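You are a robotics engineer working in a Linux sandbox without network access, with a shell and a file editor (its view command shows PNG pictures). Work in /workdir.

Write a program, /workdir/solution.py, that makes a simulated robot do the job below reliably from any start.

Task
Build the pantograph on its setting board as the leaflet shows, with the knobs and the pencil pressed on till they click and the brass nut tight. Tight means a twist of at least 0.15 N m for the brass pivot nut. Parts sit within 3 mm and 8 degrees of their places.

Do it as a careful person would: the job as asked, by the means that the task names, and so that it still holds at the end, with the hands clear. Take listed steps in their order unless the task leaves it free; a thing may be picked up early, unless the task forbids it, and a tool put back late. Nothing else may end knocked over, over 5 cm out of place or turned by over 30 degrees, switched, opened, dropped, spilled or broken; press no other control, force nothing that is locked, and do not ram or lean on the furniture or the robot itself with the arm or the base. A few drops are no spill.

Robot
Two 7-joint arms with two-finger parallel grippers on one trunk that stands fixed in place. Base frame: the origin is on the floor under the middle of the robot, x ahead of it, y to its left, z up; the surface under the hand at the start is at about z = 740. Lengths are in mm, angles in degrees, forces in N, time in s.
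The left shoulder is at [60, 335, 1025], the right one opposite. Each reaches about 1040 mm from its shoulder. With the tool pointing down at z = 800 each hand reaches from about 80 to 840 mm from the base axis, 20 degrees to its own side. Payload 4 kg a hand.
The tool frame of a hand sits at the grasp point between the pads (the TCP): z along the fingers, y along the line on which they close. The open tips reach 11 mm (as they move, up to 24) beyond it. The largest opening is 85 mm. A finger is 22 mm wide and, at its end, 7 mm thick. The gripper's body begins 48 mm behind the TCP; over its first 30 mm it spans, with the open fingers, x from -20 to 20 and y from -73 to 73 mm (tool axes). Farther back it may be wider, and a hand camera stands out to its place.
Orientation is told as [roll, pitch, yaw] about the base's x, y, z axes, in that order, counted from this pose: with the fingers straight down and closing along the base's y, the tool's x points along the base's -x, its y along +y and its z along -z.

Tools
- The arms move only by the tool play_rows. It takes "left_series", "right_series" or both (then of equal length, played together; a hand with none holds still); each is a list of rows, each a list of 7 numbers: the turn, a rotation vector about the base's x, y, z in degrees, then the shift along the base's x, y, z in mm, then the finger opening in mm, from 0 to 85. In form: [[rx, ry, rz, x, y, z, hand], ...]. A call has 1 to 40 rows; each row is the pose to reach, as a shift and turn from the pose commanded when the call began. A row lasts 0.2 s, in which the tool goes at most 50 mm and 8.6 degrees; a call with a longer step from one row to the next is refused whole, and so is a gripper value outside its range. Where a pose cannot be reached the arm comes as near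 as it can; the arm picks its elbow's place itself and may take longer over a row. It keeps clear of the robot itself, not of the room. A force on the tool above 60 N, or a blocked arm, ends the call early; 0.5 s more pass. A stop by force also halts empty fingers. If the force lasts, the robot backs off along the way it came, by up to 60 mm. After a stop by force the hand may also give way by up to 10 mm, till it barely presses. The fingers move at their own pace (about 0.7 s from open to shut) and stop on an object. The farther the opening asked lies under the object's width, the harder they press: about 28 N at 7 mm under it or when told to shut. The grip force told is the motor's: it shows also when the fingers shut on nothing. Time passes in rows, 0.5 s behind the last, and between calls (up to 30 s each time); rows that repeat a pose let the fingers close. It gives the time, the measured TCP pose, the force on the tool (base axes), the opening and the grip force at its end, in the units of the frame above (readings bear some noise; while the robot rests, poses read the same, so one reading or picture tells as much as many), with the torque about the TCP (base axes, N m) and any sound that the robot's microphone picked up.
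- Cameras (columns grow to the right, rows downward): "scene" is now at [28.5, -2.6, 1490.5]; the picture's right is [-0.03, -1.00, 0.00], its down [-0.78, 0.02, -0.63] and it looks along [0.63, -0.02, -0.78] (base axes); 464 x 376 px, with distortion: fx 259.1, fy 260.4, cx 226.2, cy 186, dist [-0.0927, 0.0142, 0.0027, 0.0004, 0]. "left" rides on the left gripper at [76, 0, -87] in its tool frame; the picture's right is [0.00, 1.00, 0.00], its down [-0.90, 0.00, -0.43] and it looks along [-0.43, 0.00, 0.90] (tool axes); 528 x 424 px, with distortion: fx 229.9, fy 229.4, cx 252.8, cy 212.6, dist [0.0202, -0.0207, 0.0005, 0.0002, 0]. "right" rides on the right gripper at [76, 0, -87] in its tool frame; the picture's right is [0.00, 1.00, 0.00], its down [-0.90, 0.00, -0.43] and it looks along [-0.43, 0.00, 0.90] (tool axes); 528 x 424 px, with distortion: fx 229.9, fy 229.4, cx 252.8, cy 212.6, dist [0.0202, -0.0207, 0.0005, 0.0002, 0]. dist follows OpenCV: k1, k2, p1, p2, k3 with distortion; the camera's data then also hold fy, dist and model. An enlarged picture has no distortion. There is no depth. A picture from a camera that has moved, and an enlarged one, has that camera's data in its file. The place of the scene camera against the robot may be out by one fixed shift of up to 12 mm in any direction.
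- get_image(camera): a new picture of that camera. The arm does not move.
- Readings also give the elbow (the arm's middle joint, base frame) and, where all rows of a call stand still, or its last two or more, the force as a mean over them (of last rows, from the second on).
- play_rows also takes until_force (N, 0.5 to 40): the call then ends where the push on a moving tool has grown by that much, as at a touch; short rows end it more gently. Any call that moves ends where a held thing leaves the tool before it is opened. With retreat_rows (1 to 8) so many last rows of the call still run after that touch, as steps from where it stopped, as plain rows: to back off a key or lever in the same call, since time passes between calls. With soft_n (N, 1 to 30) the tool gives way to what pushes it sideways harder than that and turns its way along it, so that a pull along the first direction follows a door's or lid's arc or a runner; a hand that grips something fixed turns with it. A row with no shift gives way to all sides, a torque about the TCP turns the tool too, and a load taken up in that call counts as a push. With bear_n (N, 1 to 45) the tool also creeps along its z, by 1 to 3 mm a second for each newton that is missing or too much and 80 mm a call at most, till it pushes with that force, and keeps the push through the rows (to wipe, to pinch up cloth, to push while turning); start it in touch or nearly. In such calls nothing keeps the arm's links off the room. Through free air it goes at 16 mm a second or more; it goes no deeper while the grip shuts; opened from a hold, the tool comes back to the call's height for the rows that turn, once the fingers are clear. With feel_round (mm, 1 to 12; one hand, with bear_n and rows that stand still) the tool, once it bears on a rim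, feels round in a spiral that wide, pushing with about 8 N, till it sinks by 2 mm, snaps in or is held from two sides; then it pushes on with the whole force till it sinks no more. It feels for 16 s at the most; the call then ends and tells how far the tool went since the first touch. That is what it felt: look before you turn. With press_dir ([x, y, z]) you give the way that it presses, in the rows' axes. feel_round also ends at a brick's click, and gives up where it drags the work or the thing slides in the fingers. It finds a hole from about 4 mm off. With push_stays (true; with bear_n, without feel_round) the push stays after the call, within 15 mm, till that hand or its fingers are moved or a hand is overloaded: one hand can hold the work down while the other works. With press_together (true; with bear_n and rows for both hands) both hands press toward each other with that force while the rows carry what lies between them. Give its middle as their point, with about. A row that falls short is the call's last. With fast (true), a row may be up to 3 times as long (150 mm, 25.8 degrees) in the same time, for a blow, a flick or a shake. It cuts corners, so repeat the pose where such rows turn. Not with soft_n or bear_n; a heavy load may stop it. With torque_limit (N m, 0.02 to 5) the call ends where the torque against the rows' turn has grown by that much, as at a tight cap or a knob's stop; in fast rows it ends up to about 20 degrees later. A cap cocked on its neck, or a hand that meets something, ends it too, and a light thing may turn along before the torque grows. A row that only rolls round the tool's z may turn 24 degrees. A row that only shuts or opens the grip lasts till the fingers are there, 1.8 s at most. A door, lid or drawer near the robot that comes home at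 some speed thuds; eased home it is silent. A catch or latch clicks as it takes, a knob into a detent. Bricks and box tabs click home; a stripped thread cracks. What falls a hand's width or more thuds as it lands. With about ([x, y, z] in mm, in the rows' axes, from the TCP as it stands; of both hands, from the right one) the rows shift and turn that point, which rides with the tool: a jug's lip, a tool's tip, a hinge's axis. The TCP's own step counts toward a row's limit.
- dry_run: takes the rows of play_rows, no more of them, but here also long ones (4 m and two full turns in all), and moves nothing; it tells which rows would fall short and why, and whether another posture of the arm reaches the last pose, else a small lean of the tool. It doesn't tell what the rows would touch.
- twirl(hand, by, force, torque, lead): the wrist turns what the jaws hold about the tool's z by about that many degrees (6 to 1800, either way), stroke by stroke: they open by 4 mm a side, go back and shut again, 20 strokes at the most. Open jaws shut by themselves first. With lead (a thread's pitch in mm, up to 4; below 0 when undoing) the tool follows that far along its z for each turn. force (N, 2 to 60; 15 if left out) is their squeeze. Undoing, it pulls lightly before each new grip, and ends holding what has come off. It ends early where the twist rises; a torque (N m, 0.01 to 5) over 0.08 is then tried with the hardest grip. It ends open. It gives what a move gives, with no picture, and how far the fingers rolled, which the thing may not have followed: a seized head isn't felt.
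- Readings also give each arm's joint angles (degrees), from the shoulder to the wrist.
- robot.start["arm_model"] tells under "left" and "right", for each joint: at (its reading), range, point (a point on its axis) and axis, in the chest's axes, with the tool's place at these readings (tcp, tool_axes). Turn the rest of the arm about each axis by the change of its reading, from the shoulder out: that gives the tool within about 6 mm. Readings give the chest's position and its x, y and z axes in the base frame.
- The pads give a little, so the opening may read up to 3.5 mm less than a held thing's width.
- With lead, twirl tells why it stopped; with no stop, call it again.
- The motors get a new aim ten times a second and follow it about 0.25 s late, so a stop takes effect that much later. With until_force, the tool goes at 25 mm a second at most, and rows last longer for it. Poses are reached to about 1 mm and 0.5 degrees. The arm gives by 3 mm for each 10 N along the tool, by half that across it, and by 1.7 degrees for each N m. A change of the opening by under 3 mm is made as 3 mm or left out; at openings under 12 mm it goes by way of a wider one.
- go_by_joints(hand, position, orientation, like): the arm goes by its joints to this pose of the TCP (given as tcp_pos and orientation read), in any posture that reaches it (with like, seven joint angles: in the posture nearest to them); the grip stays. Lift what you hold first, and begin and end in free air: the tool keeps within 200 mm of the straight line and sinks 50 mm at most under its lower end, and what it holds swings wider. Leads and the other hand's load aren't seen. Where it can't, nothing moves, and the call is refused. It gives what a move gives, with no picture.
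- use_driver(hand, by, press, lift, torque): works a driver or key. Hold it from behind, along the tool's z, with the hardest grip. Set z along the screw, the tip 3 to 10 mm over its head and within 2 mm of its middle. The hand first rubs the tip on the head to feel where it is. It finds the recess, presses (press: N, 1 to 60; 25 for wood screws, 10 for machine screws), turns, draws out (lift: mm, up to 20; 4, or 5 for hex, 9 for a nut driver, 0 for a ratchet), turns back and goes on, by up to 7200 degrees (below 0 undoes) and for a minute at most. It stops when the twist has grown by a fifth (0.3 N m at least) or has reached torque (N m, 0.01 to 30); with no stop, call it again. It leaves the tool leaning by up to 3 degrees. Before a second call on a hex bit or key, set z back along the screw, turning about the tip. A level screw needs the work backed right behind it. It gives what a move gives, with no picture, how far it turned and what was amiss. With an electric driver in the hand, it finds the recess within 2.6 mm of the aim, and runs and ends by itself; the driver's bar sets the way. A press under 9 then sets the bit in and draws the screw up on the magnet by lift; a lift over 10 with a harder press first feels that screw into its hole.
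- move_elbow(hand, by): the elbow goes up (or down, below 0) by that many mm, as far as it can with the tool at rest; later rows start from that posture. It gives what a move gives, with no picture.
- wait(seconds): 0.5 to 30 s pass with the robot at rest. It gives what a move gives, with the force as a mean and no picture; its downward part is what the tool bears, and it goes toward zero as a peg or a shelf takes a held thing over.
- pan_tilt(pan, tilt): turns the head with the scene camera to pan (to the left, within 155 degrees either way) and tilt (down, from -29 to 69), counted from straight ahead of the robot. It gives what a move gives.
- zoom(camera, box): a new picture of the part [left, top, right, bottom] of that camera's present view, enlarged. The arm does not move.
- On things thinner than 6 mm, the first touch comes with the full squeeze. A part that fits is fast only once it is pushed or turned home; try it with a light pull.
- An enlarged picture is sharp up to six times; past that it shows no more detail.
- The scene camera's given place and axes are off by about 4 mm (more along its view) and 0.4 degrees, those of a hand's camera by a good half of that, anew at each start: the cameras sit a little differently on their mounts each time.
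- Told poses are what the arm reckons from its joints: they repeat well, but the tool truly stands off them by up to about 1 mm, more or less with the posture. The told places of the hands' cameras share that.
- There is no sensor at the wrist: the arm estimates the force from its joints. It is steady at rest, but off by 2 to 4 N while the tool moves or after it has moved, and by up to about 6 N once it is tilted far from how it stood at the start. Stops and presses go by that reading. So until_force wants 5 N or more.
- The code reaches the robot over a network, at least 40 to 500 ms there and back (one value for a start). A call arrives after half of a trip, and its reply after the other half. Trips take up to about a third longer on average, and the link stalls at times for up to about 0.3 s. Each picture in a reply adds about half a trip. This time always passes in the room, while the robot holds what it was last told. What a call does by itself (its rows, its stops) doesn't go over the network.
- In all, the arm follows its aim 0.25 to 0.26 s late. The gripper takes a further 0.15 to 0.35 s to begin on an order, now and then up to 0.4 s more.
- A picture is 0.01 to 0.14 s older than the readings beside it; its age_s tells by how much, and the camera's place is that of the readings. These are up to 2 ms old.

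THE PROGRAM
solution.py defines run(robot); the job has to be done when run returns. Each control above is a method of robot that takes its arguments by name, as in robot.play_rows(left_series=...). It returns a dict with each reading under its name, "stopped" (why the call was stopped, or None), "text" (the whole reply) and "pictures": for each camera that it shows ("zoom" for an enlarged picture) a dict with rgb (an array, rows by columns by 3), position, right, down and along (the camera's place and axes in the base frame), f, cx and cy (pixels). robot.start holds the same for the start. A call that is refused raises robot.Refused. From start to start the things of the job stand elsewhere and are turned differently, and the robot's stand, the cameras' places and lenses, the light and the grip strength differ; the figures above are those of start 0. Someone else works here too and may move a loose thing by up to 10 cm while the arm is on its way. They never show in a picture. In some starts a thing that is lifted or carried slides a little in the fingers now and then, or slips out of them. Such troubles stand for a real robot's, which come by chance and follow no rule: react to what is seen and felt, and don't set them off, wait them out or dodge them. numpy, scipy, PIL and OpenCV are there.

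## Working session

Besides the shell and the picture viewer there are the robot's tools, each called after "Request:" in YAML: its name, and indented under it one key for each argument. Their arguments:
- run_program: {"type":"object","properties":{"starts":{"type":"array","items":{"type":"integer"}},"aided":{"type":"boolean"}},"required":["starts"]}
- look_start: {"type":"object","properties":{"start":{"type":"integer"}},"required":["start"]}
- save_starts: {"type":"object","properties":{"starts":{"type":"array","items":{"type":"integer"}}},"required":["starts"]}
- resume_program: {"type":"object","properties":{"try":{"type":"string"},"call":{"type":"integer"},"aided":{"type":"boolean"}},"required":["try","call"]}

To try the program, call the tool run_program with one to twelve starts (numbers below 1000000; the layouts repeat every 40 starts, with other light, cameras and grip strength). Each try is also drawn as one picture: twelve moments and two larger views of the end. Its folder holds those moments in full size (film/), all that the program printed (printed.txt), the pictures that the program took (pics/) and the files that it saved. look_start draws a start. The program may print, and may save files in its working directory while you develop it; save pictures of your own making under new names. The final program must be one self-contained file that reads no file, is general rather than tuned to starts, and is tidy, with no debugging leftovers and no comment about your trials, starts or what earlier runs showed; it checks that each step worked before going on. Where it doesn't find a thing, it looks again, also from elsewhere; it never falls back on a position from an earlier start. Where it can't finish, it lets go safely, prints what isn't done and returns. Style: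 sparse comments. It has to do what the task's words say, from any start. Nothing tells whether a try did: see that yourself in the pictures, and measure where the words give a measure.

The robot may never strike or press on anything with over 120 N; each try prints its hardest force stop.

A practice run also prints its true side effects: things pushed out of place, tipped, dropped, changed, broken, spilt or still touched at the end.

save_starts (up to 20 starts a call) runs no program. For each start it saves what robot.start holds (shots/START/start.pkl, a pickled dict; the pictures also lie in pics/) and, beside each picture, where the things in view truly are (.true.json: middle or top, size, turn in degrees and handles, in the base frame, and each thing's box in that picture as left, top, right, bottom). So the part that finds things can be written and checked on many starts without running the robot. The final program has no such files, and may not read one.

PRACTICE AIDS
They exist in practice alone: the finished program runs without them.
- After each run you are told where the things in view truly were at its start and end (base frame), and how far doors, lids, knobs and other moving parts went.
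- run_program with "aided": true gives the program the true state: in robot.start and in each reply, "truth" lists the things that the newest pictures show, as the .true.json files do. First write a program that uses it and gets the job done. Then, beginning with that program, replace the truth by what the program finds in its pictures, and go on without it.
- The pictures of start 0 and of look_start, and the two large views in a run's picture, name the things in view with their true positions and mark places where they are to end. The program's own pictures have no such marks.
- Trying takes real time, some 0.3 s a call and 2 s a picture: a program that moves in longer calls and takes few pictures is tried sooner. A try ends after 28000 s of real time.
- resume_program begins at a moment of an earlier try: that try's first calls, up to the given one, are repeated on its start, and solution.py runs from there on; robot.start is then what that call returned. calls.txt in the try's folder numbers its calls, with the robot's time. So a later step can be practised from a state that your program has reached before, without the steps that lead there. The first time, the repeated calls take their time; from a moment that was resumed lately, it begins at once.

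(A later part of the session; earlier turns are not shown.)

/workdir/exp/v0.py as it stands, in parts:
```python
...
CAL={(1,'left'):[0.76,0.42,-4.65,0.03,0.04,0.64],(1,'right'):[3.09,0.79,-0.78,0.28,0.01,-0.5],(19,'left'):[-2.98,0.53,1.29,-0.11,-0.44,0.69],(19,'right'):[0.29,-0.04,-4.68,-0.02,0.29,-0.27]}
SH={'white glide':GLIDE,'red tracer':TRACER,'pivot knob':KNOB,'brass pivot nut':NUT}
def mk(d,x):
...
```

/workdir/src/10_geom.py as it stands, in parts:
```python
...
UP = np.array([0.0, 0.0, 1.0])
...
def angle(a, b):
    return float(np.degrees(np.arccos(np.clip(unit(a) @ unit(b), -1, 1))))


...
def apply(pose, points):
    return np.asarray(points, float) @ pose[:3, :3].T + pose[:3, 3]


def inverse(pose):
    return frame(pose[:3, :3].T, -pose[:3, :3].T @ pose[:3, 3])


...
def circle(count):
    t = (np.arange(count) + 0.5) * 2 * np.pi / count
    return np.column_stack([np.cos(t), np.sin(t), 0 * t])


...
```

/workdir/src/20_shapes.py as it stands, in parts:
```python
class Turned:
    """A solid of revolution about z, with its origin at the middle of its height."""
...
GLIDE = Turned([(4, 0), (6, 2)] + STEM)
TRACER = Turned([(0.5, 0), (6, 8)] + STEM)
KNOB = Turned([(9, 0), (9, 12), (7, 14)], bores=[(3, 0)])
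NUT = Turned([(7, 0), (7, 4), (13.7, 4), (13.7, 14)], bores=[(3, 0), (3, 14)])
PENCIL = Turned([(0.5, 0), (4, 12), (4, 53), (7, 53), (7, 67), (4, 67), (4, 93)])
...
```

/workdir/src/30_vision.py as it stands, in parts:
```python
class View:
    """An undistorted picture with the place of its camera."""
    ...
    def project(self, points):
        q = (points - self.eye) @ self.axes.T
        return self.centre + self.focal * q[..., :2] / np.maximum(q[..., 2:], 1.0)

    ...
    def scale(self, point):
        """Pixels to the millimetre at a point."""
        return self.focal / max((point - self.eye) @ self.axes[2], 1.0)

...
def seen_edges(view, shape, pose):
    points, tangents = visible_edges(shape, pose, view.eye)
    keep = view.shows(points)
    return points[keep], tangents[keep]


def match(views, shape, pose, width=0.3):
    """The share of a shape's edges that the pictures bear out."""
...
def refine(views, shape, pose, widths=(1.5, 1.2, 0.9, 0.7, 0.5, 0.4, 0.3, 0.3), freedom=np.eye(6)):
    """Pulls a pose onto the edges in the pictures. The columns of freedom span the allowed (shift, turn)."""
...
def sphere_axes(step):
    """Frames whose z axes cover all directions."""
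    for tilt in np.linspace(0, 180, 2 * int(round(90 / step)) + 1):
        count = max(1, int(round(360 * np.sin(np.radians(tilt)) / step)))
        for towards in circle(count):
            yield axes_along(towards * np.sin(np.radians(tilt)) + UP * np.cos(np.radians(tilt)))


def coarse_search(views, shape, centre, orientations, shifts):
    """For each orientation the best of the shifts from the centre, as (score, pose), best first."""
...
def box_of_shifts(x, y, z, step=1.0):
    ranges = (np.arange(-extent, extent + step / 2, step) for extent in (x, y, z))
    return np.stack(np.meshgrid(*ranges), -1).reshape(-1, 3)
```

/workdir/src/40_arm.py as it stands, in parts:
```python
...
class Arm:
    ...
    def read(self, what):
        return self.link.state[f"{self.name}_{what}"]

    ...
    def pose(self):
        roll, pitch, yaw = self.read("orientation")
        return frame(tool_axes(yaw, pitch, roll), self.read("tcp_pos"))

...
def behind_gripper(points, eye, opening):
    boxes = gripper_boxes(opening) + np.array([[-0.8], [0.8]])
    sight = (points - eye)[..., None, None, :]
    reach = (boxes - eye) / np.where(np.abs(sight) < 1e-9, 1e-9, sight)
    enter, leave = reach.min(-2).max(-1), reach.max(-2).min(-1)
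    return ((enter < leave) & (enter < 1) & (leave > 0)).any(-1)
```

```bash
cd /workdir; cat > exp/lib.py <<'EOF'
import sys,pickle,time,glob
exec(''.join(open(f).read() for f in sorted(glob.glob('/workdir/src/[0-8]*.py'))))
def note(*a): print(*a)
SH={'white glide':GLIDE,'red tracer':TRACER,'pivot knob':KNOB,'brass pivot nut':NUT,'collared pencil':PENCIL}
def load(run,tag=None):
    out=[]
    with open(glob.glob(f'/workdir/runs/{run}/data.pkl')[0],'rb') as f:
        while True:
            try: d=pickle.load(f)
            except EOFError: break
            if tag is None or d['tag']==tag or (isinstance(tag,tuple) and d['tag'] in tag): out.append(d)
    return out
def mk(d):
    hid=None
    if d['tool'] is not None:
        tt=inverse(d['tool']); eye=apply(tt,d['eye']); hid=lambda p: behind_gripper(apply(tt,p),eye,d['opening'])
    v=View(d['rgb'],d['focal'],d['centre'],hid); v.eye,v.axes,v.told,v.tool,v.opening=d['eye'],d['axes'],d['told'],d['tool'],d['opening']
    return v
def draw(v,shape,pose,half=32,size=320,text='',more=()):
    im=np.clip(255*(v.rgb/255.)**0.6,0,255).astype(np.uint8)
    c=v.project(pose[:3,3]); k=size/(2*half*v.scale(pose[:3,3]))
    im=cv2.warpAffine(im,np.float32([[k,0,size/2-k*c[0]],[0,k,size/2-k*c[1]]]),(size,size),flags=cv2.INTER_CUBIC)
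    for (s,p),col in zip([(shape,pose)]+list(more),[(0,255,255),(0,255,0),(255,0,255)]*3):
        if s is None: continue
        P,T=seen_edges(v,s,p)
        for u in (v.project(P)-c)*k+size/2: cv2.circle(im,(int(round(u[0])),int(round(u[1]))),1,col,-1)
    cv2.putText(im,text,(3,12),0,0.42,(255,255,0),1)
    return im
def tile(ims,cols,path):
    ims=list(ims)
    while len(ims)%cols: ims.append(ims[0]*0)
    cv2.imwrite(path,np.vstack([np.hstack(ims[i:i+cols]) for i in range(0,len(ims),cols)])[...,::-1])
EOF
cat > exp/v1.py <<'EOF'
exec(open('/workdir/exp/lib.py').read())
ims=[]
for run in ('007_start3','007_start4'):
    for d in load(run,'part'):
        t=d['truth']; shape=SH[t['name']]; vs=[mk(v) for v in d['views']]
        res=coarse_search(vs,shape,np.array(t['centre'])+[5,-4,3],list(sphere_axes(13)),box_of_shifts(16,16,16))
        fit=[refine(vs,shape,p) for _,p in res[:16]]; sc=[match(vs,shape,p) for p in fit]; i=int(np.argmax(sc)); p=fit[i]
        other=max([c for c,q in zip(sc,fit) if angle(q[:3,2],p[:3,2])>30],default=0)
        print(run,t['name'],t['tilt'],len(vs),'rank',i,'score %.2f other %.2f'%(sc[i],other),'err',p[:3,3]-t['centre'],'tilt %.1f'%angle(p[:3,2],UP))
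        ims+=[draw(v,shape,p,shape.reach*1.25,280) for v in vs]
tile(ims,8,'view/a.png')
# tray
ims=[]
for d in load('007_start3','tray'):
    for v in d['views']:
        v=mk(v); b=d['board']; s=1 if d['arm']=='left' else -1
        ims.append(v.rgb)
tile(ims,4,'view/b.png')
EOF
python3 exp/v1.py
```

```text
007_start3 white glide 0 2 rank 0 score 0.70 other 0.47 err [ 0.04  0.02 -0.82] tilt 0.6
007_start3 white glide 0 2 rank 0 score 0.72 other 0.48 err [ 0.13 -0.06 -0.82] tilt 0.5
007_start3 red tracer 0 2 rank 1 score 0.72 other 0.52 err [ 0.23 -0.28 -0.28] tilt 1.1
007_start3 white glide 90 2 rank 1 score 0.52 other 0.30 err [ 0.93 -1.32  0.1 ] tilt 90.0
007_start3 pivot knob 0 2 rank 2 score 0.80 other 0.65 err [-0.44  0.21  0.41] tilt 0.8
007_start3 pivot knob 0 2 rank 3 score 0.79 other 0.43 err [-1.2   0.25  0.15] tilt 0.7
007_start3 pivot knob 0 2 rank 10 score 0.77 other 0.63 err [-0.89 -0.21 -0.41] tilt 0.6
007_start3 pivot knob 180 2 rank 14 score 0.79 other 0.58 err [-0.51 -0.27 -0.48] tilt 179.3
007_start3 brass pivot nut 0 2 rank 10 score 0.76 other 0.00 err [-0.86  0.33  0.37] tilt 0.6
007_start3 collared pencil 0 2 rank 0 score 0.37 other 0.25 err [-0.52 -0.19  1.31] tilt 0.3
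007_start4 white glide 90 2 rank 0 score 0.55 other 0.39 err [-0.15 -2.33 -1.9 ] tilt 89.9
007_start4 white glide 90 2 rank 0 score 0.50 other 0.31 err [-0.49 -1.68 -1.26] tilt 90.4
007_start4 red tracer 0 2 rank 4 score 0.73 other 0.54 err [-0.36 -0.95 -1.6 ] tilt 0.2
007_start4 white glide 90 2 rank 2 score 0.51 other 0.37 err [-0.1  -2.26 -1.32] tilt 89.9
007_start4 pivot knob 0 2 rank 6 score 0.74 other 0.46 err [1.   0.75 0.59] tilt 0.9
007_start4 pivot knob 0 2 rank 11 score 0.82 other 0.66 err [1.04 0.72 0.31] tilt 1.1
007_start4 pivot knob 0 2 rank 4 score 0.80 other 0.64 err [0.97 0.8  0.25] tilt 0.4
007_start4 pivot knob 0 2 rank 3 score 0.66 other 0.55 err [0.96 0.8  0.67] tilt 0.9
007_start4 brass pivot nut 0 2 rank 0 score 0.71 other 0.00 err [1.07 1.42 0.35] tilt 0.3
007_start4 collared pencil 0 2 rank 0 score 0.36 other 0.27 err [1.11 1.12 0.79] tilt 0.2
```

View /workdir/view/a.png

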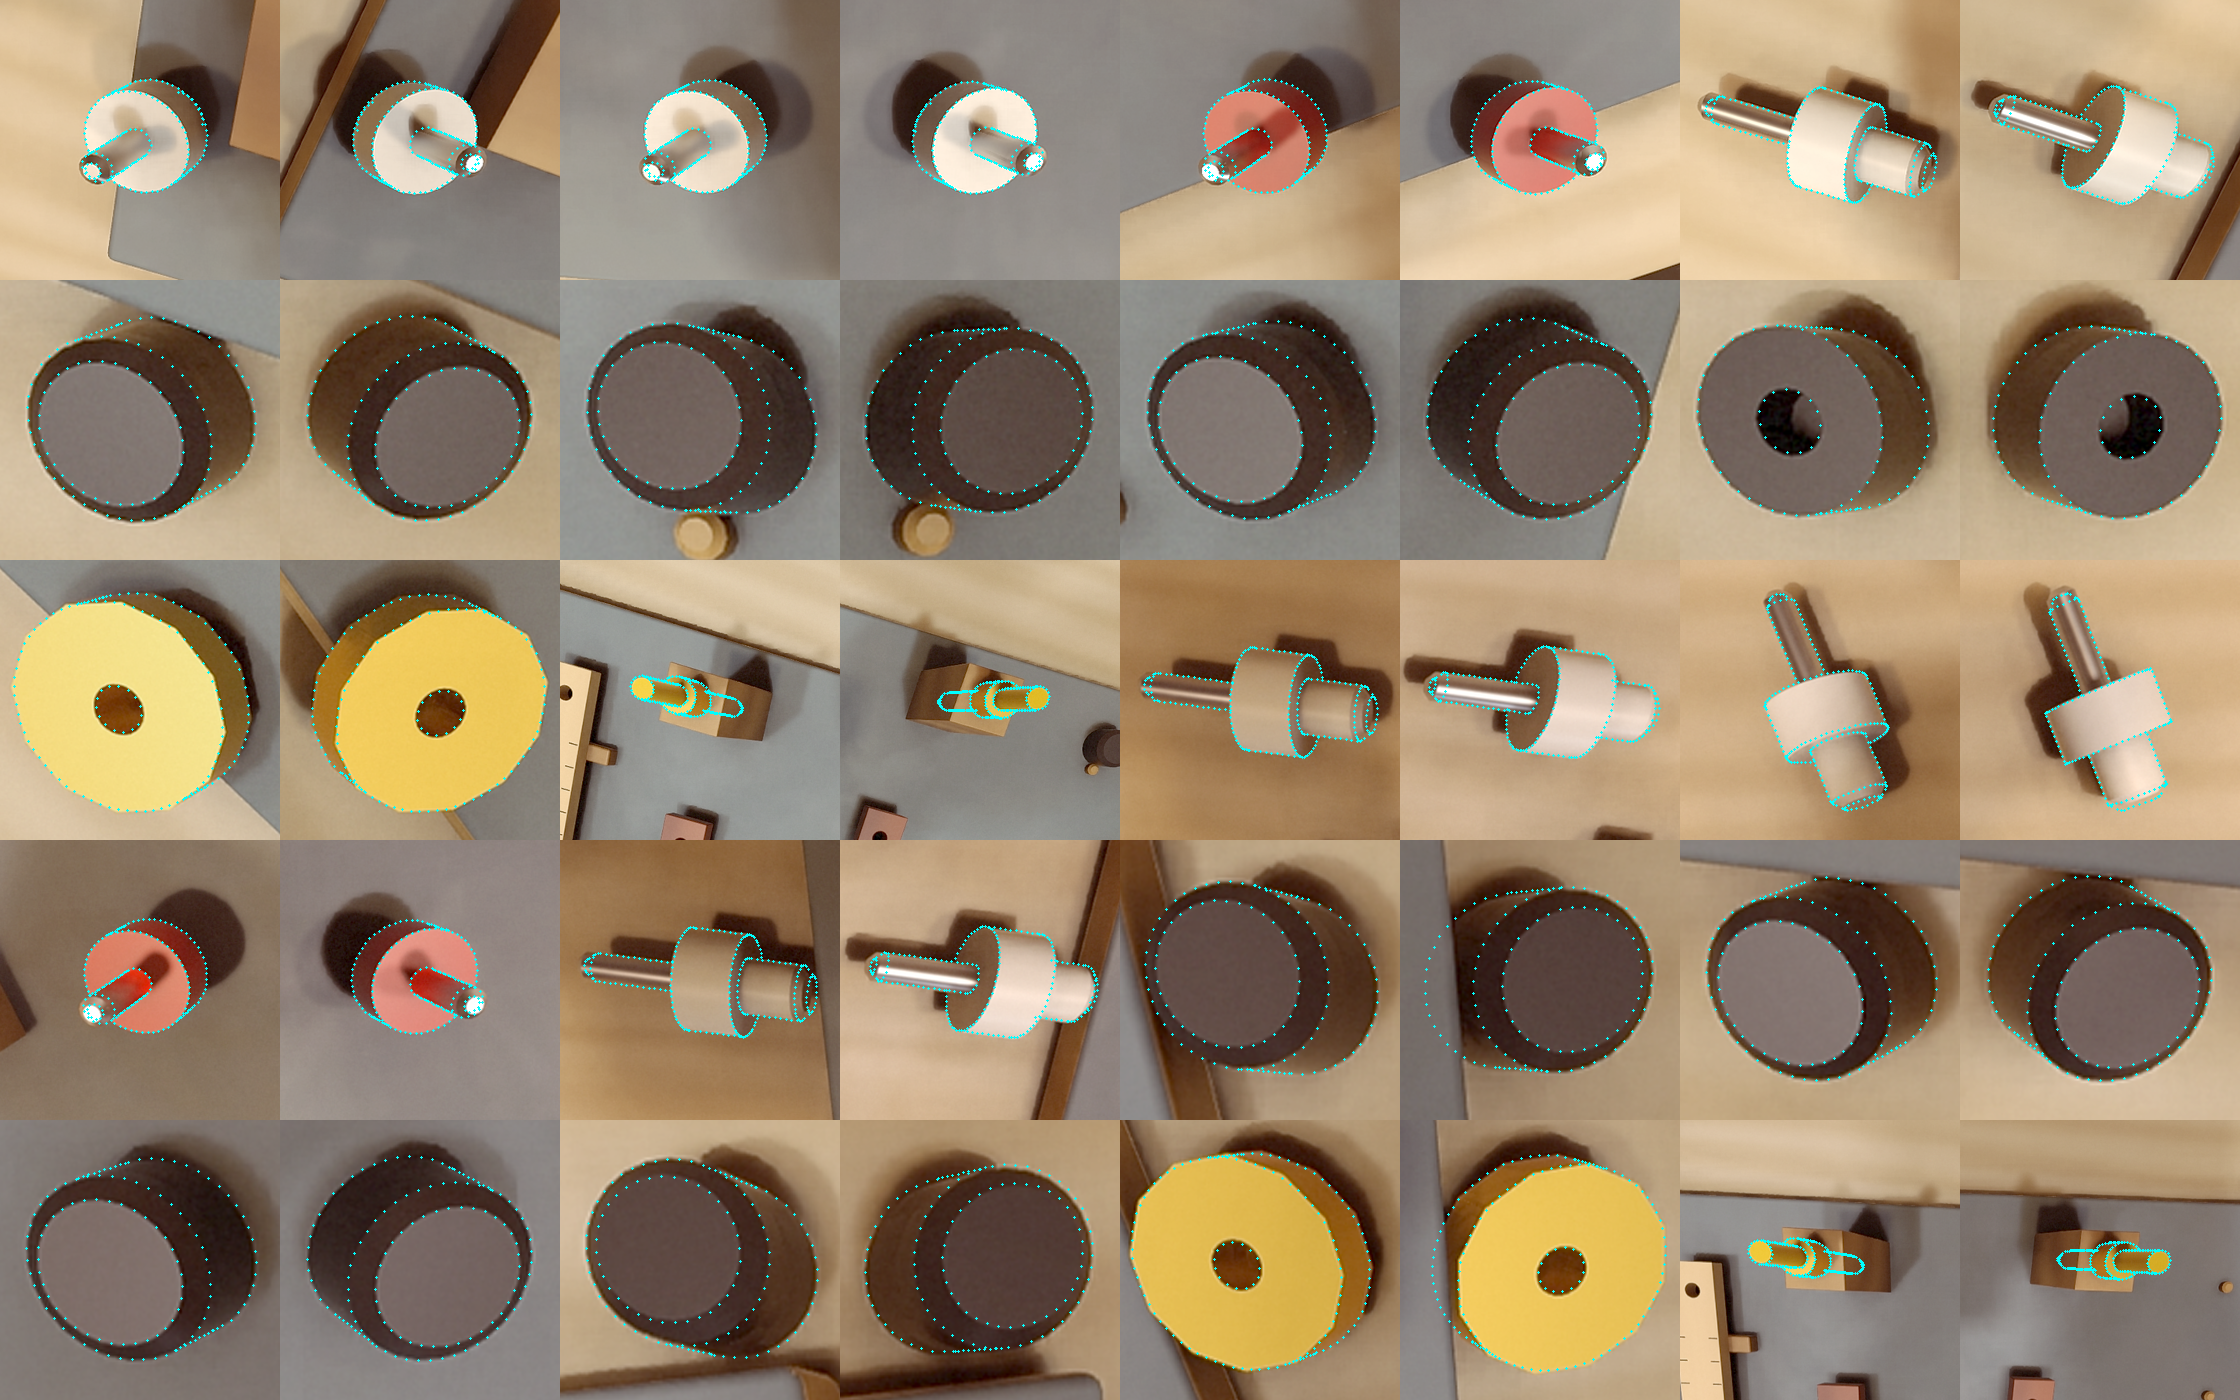

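```bash
cd /workdir; cat > exp/v2.py <<'EOF'
exec(open('/workdir/exp/lib.py').read())
def G(p): return Turned([(p[0],0),(p[1],p[2]),(p[1],p[3]),(p[4],p[3]),(p[4],p[5]),(p[6],p[5]),(p[6],p[7]),(p[8],p[9])])
def K(p): return Turned([(p[0],0),(p[0],p[1]),(p[2],p[3])],bores=[(p[4],0)])
def N(p): return Turned([(7,0),(7,p[0]),(p[1],p[0]),(p[1],14)],bores=[(p[2],0),(p[2],14)])
def Pn(p): return Turned([(0.5,0),(4,12),(p[0],p[1]),(p[2],p[1]),(p[2],p[3]),(p[0],p[3]),(p[0],93)])
for name,F,p in (('white glide',G,[4,6,2,13,11,25,3,46,1.5,48]),('pivot knob',K,[9,12,7,14,3]),('brass pivot nut',N,[4,13.7,3]),('collared pencil',Pn,[4,53,7,67])):
    items=[]
    for run in ('007_start3','007_start4'):
        for d in load(run,'part'):
            t=d['truth']
            if t['name']!=name: continue
            vs=[mk(v) for v in d['views']]; shape=F(p)
            res=coarse_search(vs,shape,np.array(t['centre']),list(sphere_axes(13)),box_of_shifts(4,4,4))
            fit=[refine(vs,shape,q) for _,q in res[:8]]; items.append([vs,max(fit,key=lambda q:match(vs,shape,q))])
    p=np.array(p,float)
    def score(p,upd=False):
        s=F(p);tot=0
        for it in items:
            q=refine(it[0],s,it[1],(0.5,0.3,0.3)); tot+=match(it[0],s,q,0.25)
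            if upd: it[1]=q
        return tot/len(items)
    best=score(p)
    for step in (0.5,0.25,0.25,0.1):
        for i in range(len(p)):
            for sg in (1,-1):
                for _ in range(4):
                    q=p.copy();q[i]+=sg*step; sc=score(q)
                    if sc<=best: break
                    p,best=q,sc; score(p,True)
    print(name,p,best)
EOF
python3 exp/v2.py; cat > exp/v3.py <<'EOF'
exec(open('/workdir/exp/lib.py').read())
from PIL import Image
rows=[]
for d in load('007_start3','tray'):
    b=d['board']; s=1 if d['arm']=='left' else -1; ims=[]
    for v,z in zip(d['views'],(0,0)):
        v=mk(v); im=cv2.resize(v.rgb,None,fx=1.8,fy=1.8,interpolation=cv2.INTER_CUBIC)
        def box(x0,x1,y0,y1,z0,z1):
            c=np.array([[x,y,z] for x in(x0,x1) for y in(y0,y1) for z in(z0,z1)],float); u=(v.project(apply(b,c))+.5)*1.8-.5
            for i in range(8):
                for k in(1,2,4):
                    if not i&k: cv2.line(im,tuple(np.round(u[i]*16).astype(int)),tuple(np.round(u[i|k]*16).astype(int)),(0,255,255),1,cv2.LINE_AA,4)
        box(-180,130,-420,420,-32,-20); box(-120,120,-175,175,-20,0)
        box(-148,98,s*225-10,s*225+10,-12,-4); box(-93,43,s*290-10,s*290+10,-12,-4)
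        for x in(-105,55): box(x-4,x+4,s*225-18,s*225+18,-20,-8)
        for x in(-60,10): box(x-4,x+4,s*290-18,s*290+18,-20,-8)
        box(-130,95,360,390,-20,-1); box(89,111,-311,-289,-20,36)
        for x in range(5): box(-135+55*x-3,-135+55*x+3,-388,-382,-20,-15)
        ims.append(im)
    rows.append(np.hstack(ims))
cv2.imwrite('view/a.png',np.vstack(rows)[...,::-1])
EOF
python3 exp/v3.py
```

```text
white glide [ 3.85  6.1   2.   13.   11.   25.15  3.   47.1   0.   48.1 ] 0.6399397240058484
pivot knob [ 8.9  12.1   7.   14.    3.15] 0.7505494730347317
brass pivot nut [ 3.75 13.8   3.25] 0.7316829069481081
collared pencil [ 3.5  52.75  7.   66.4 ] 0.4512614967743326
```

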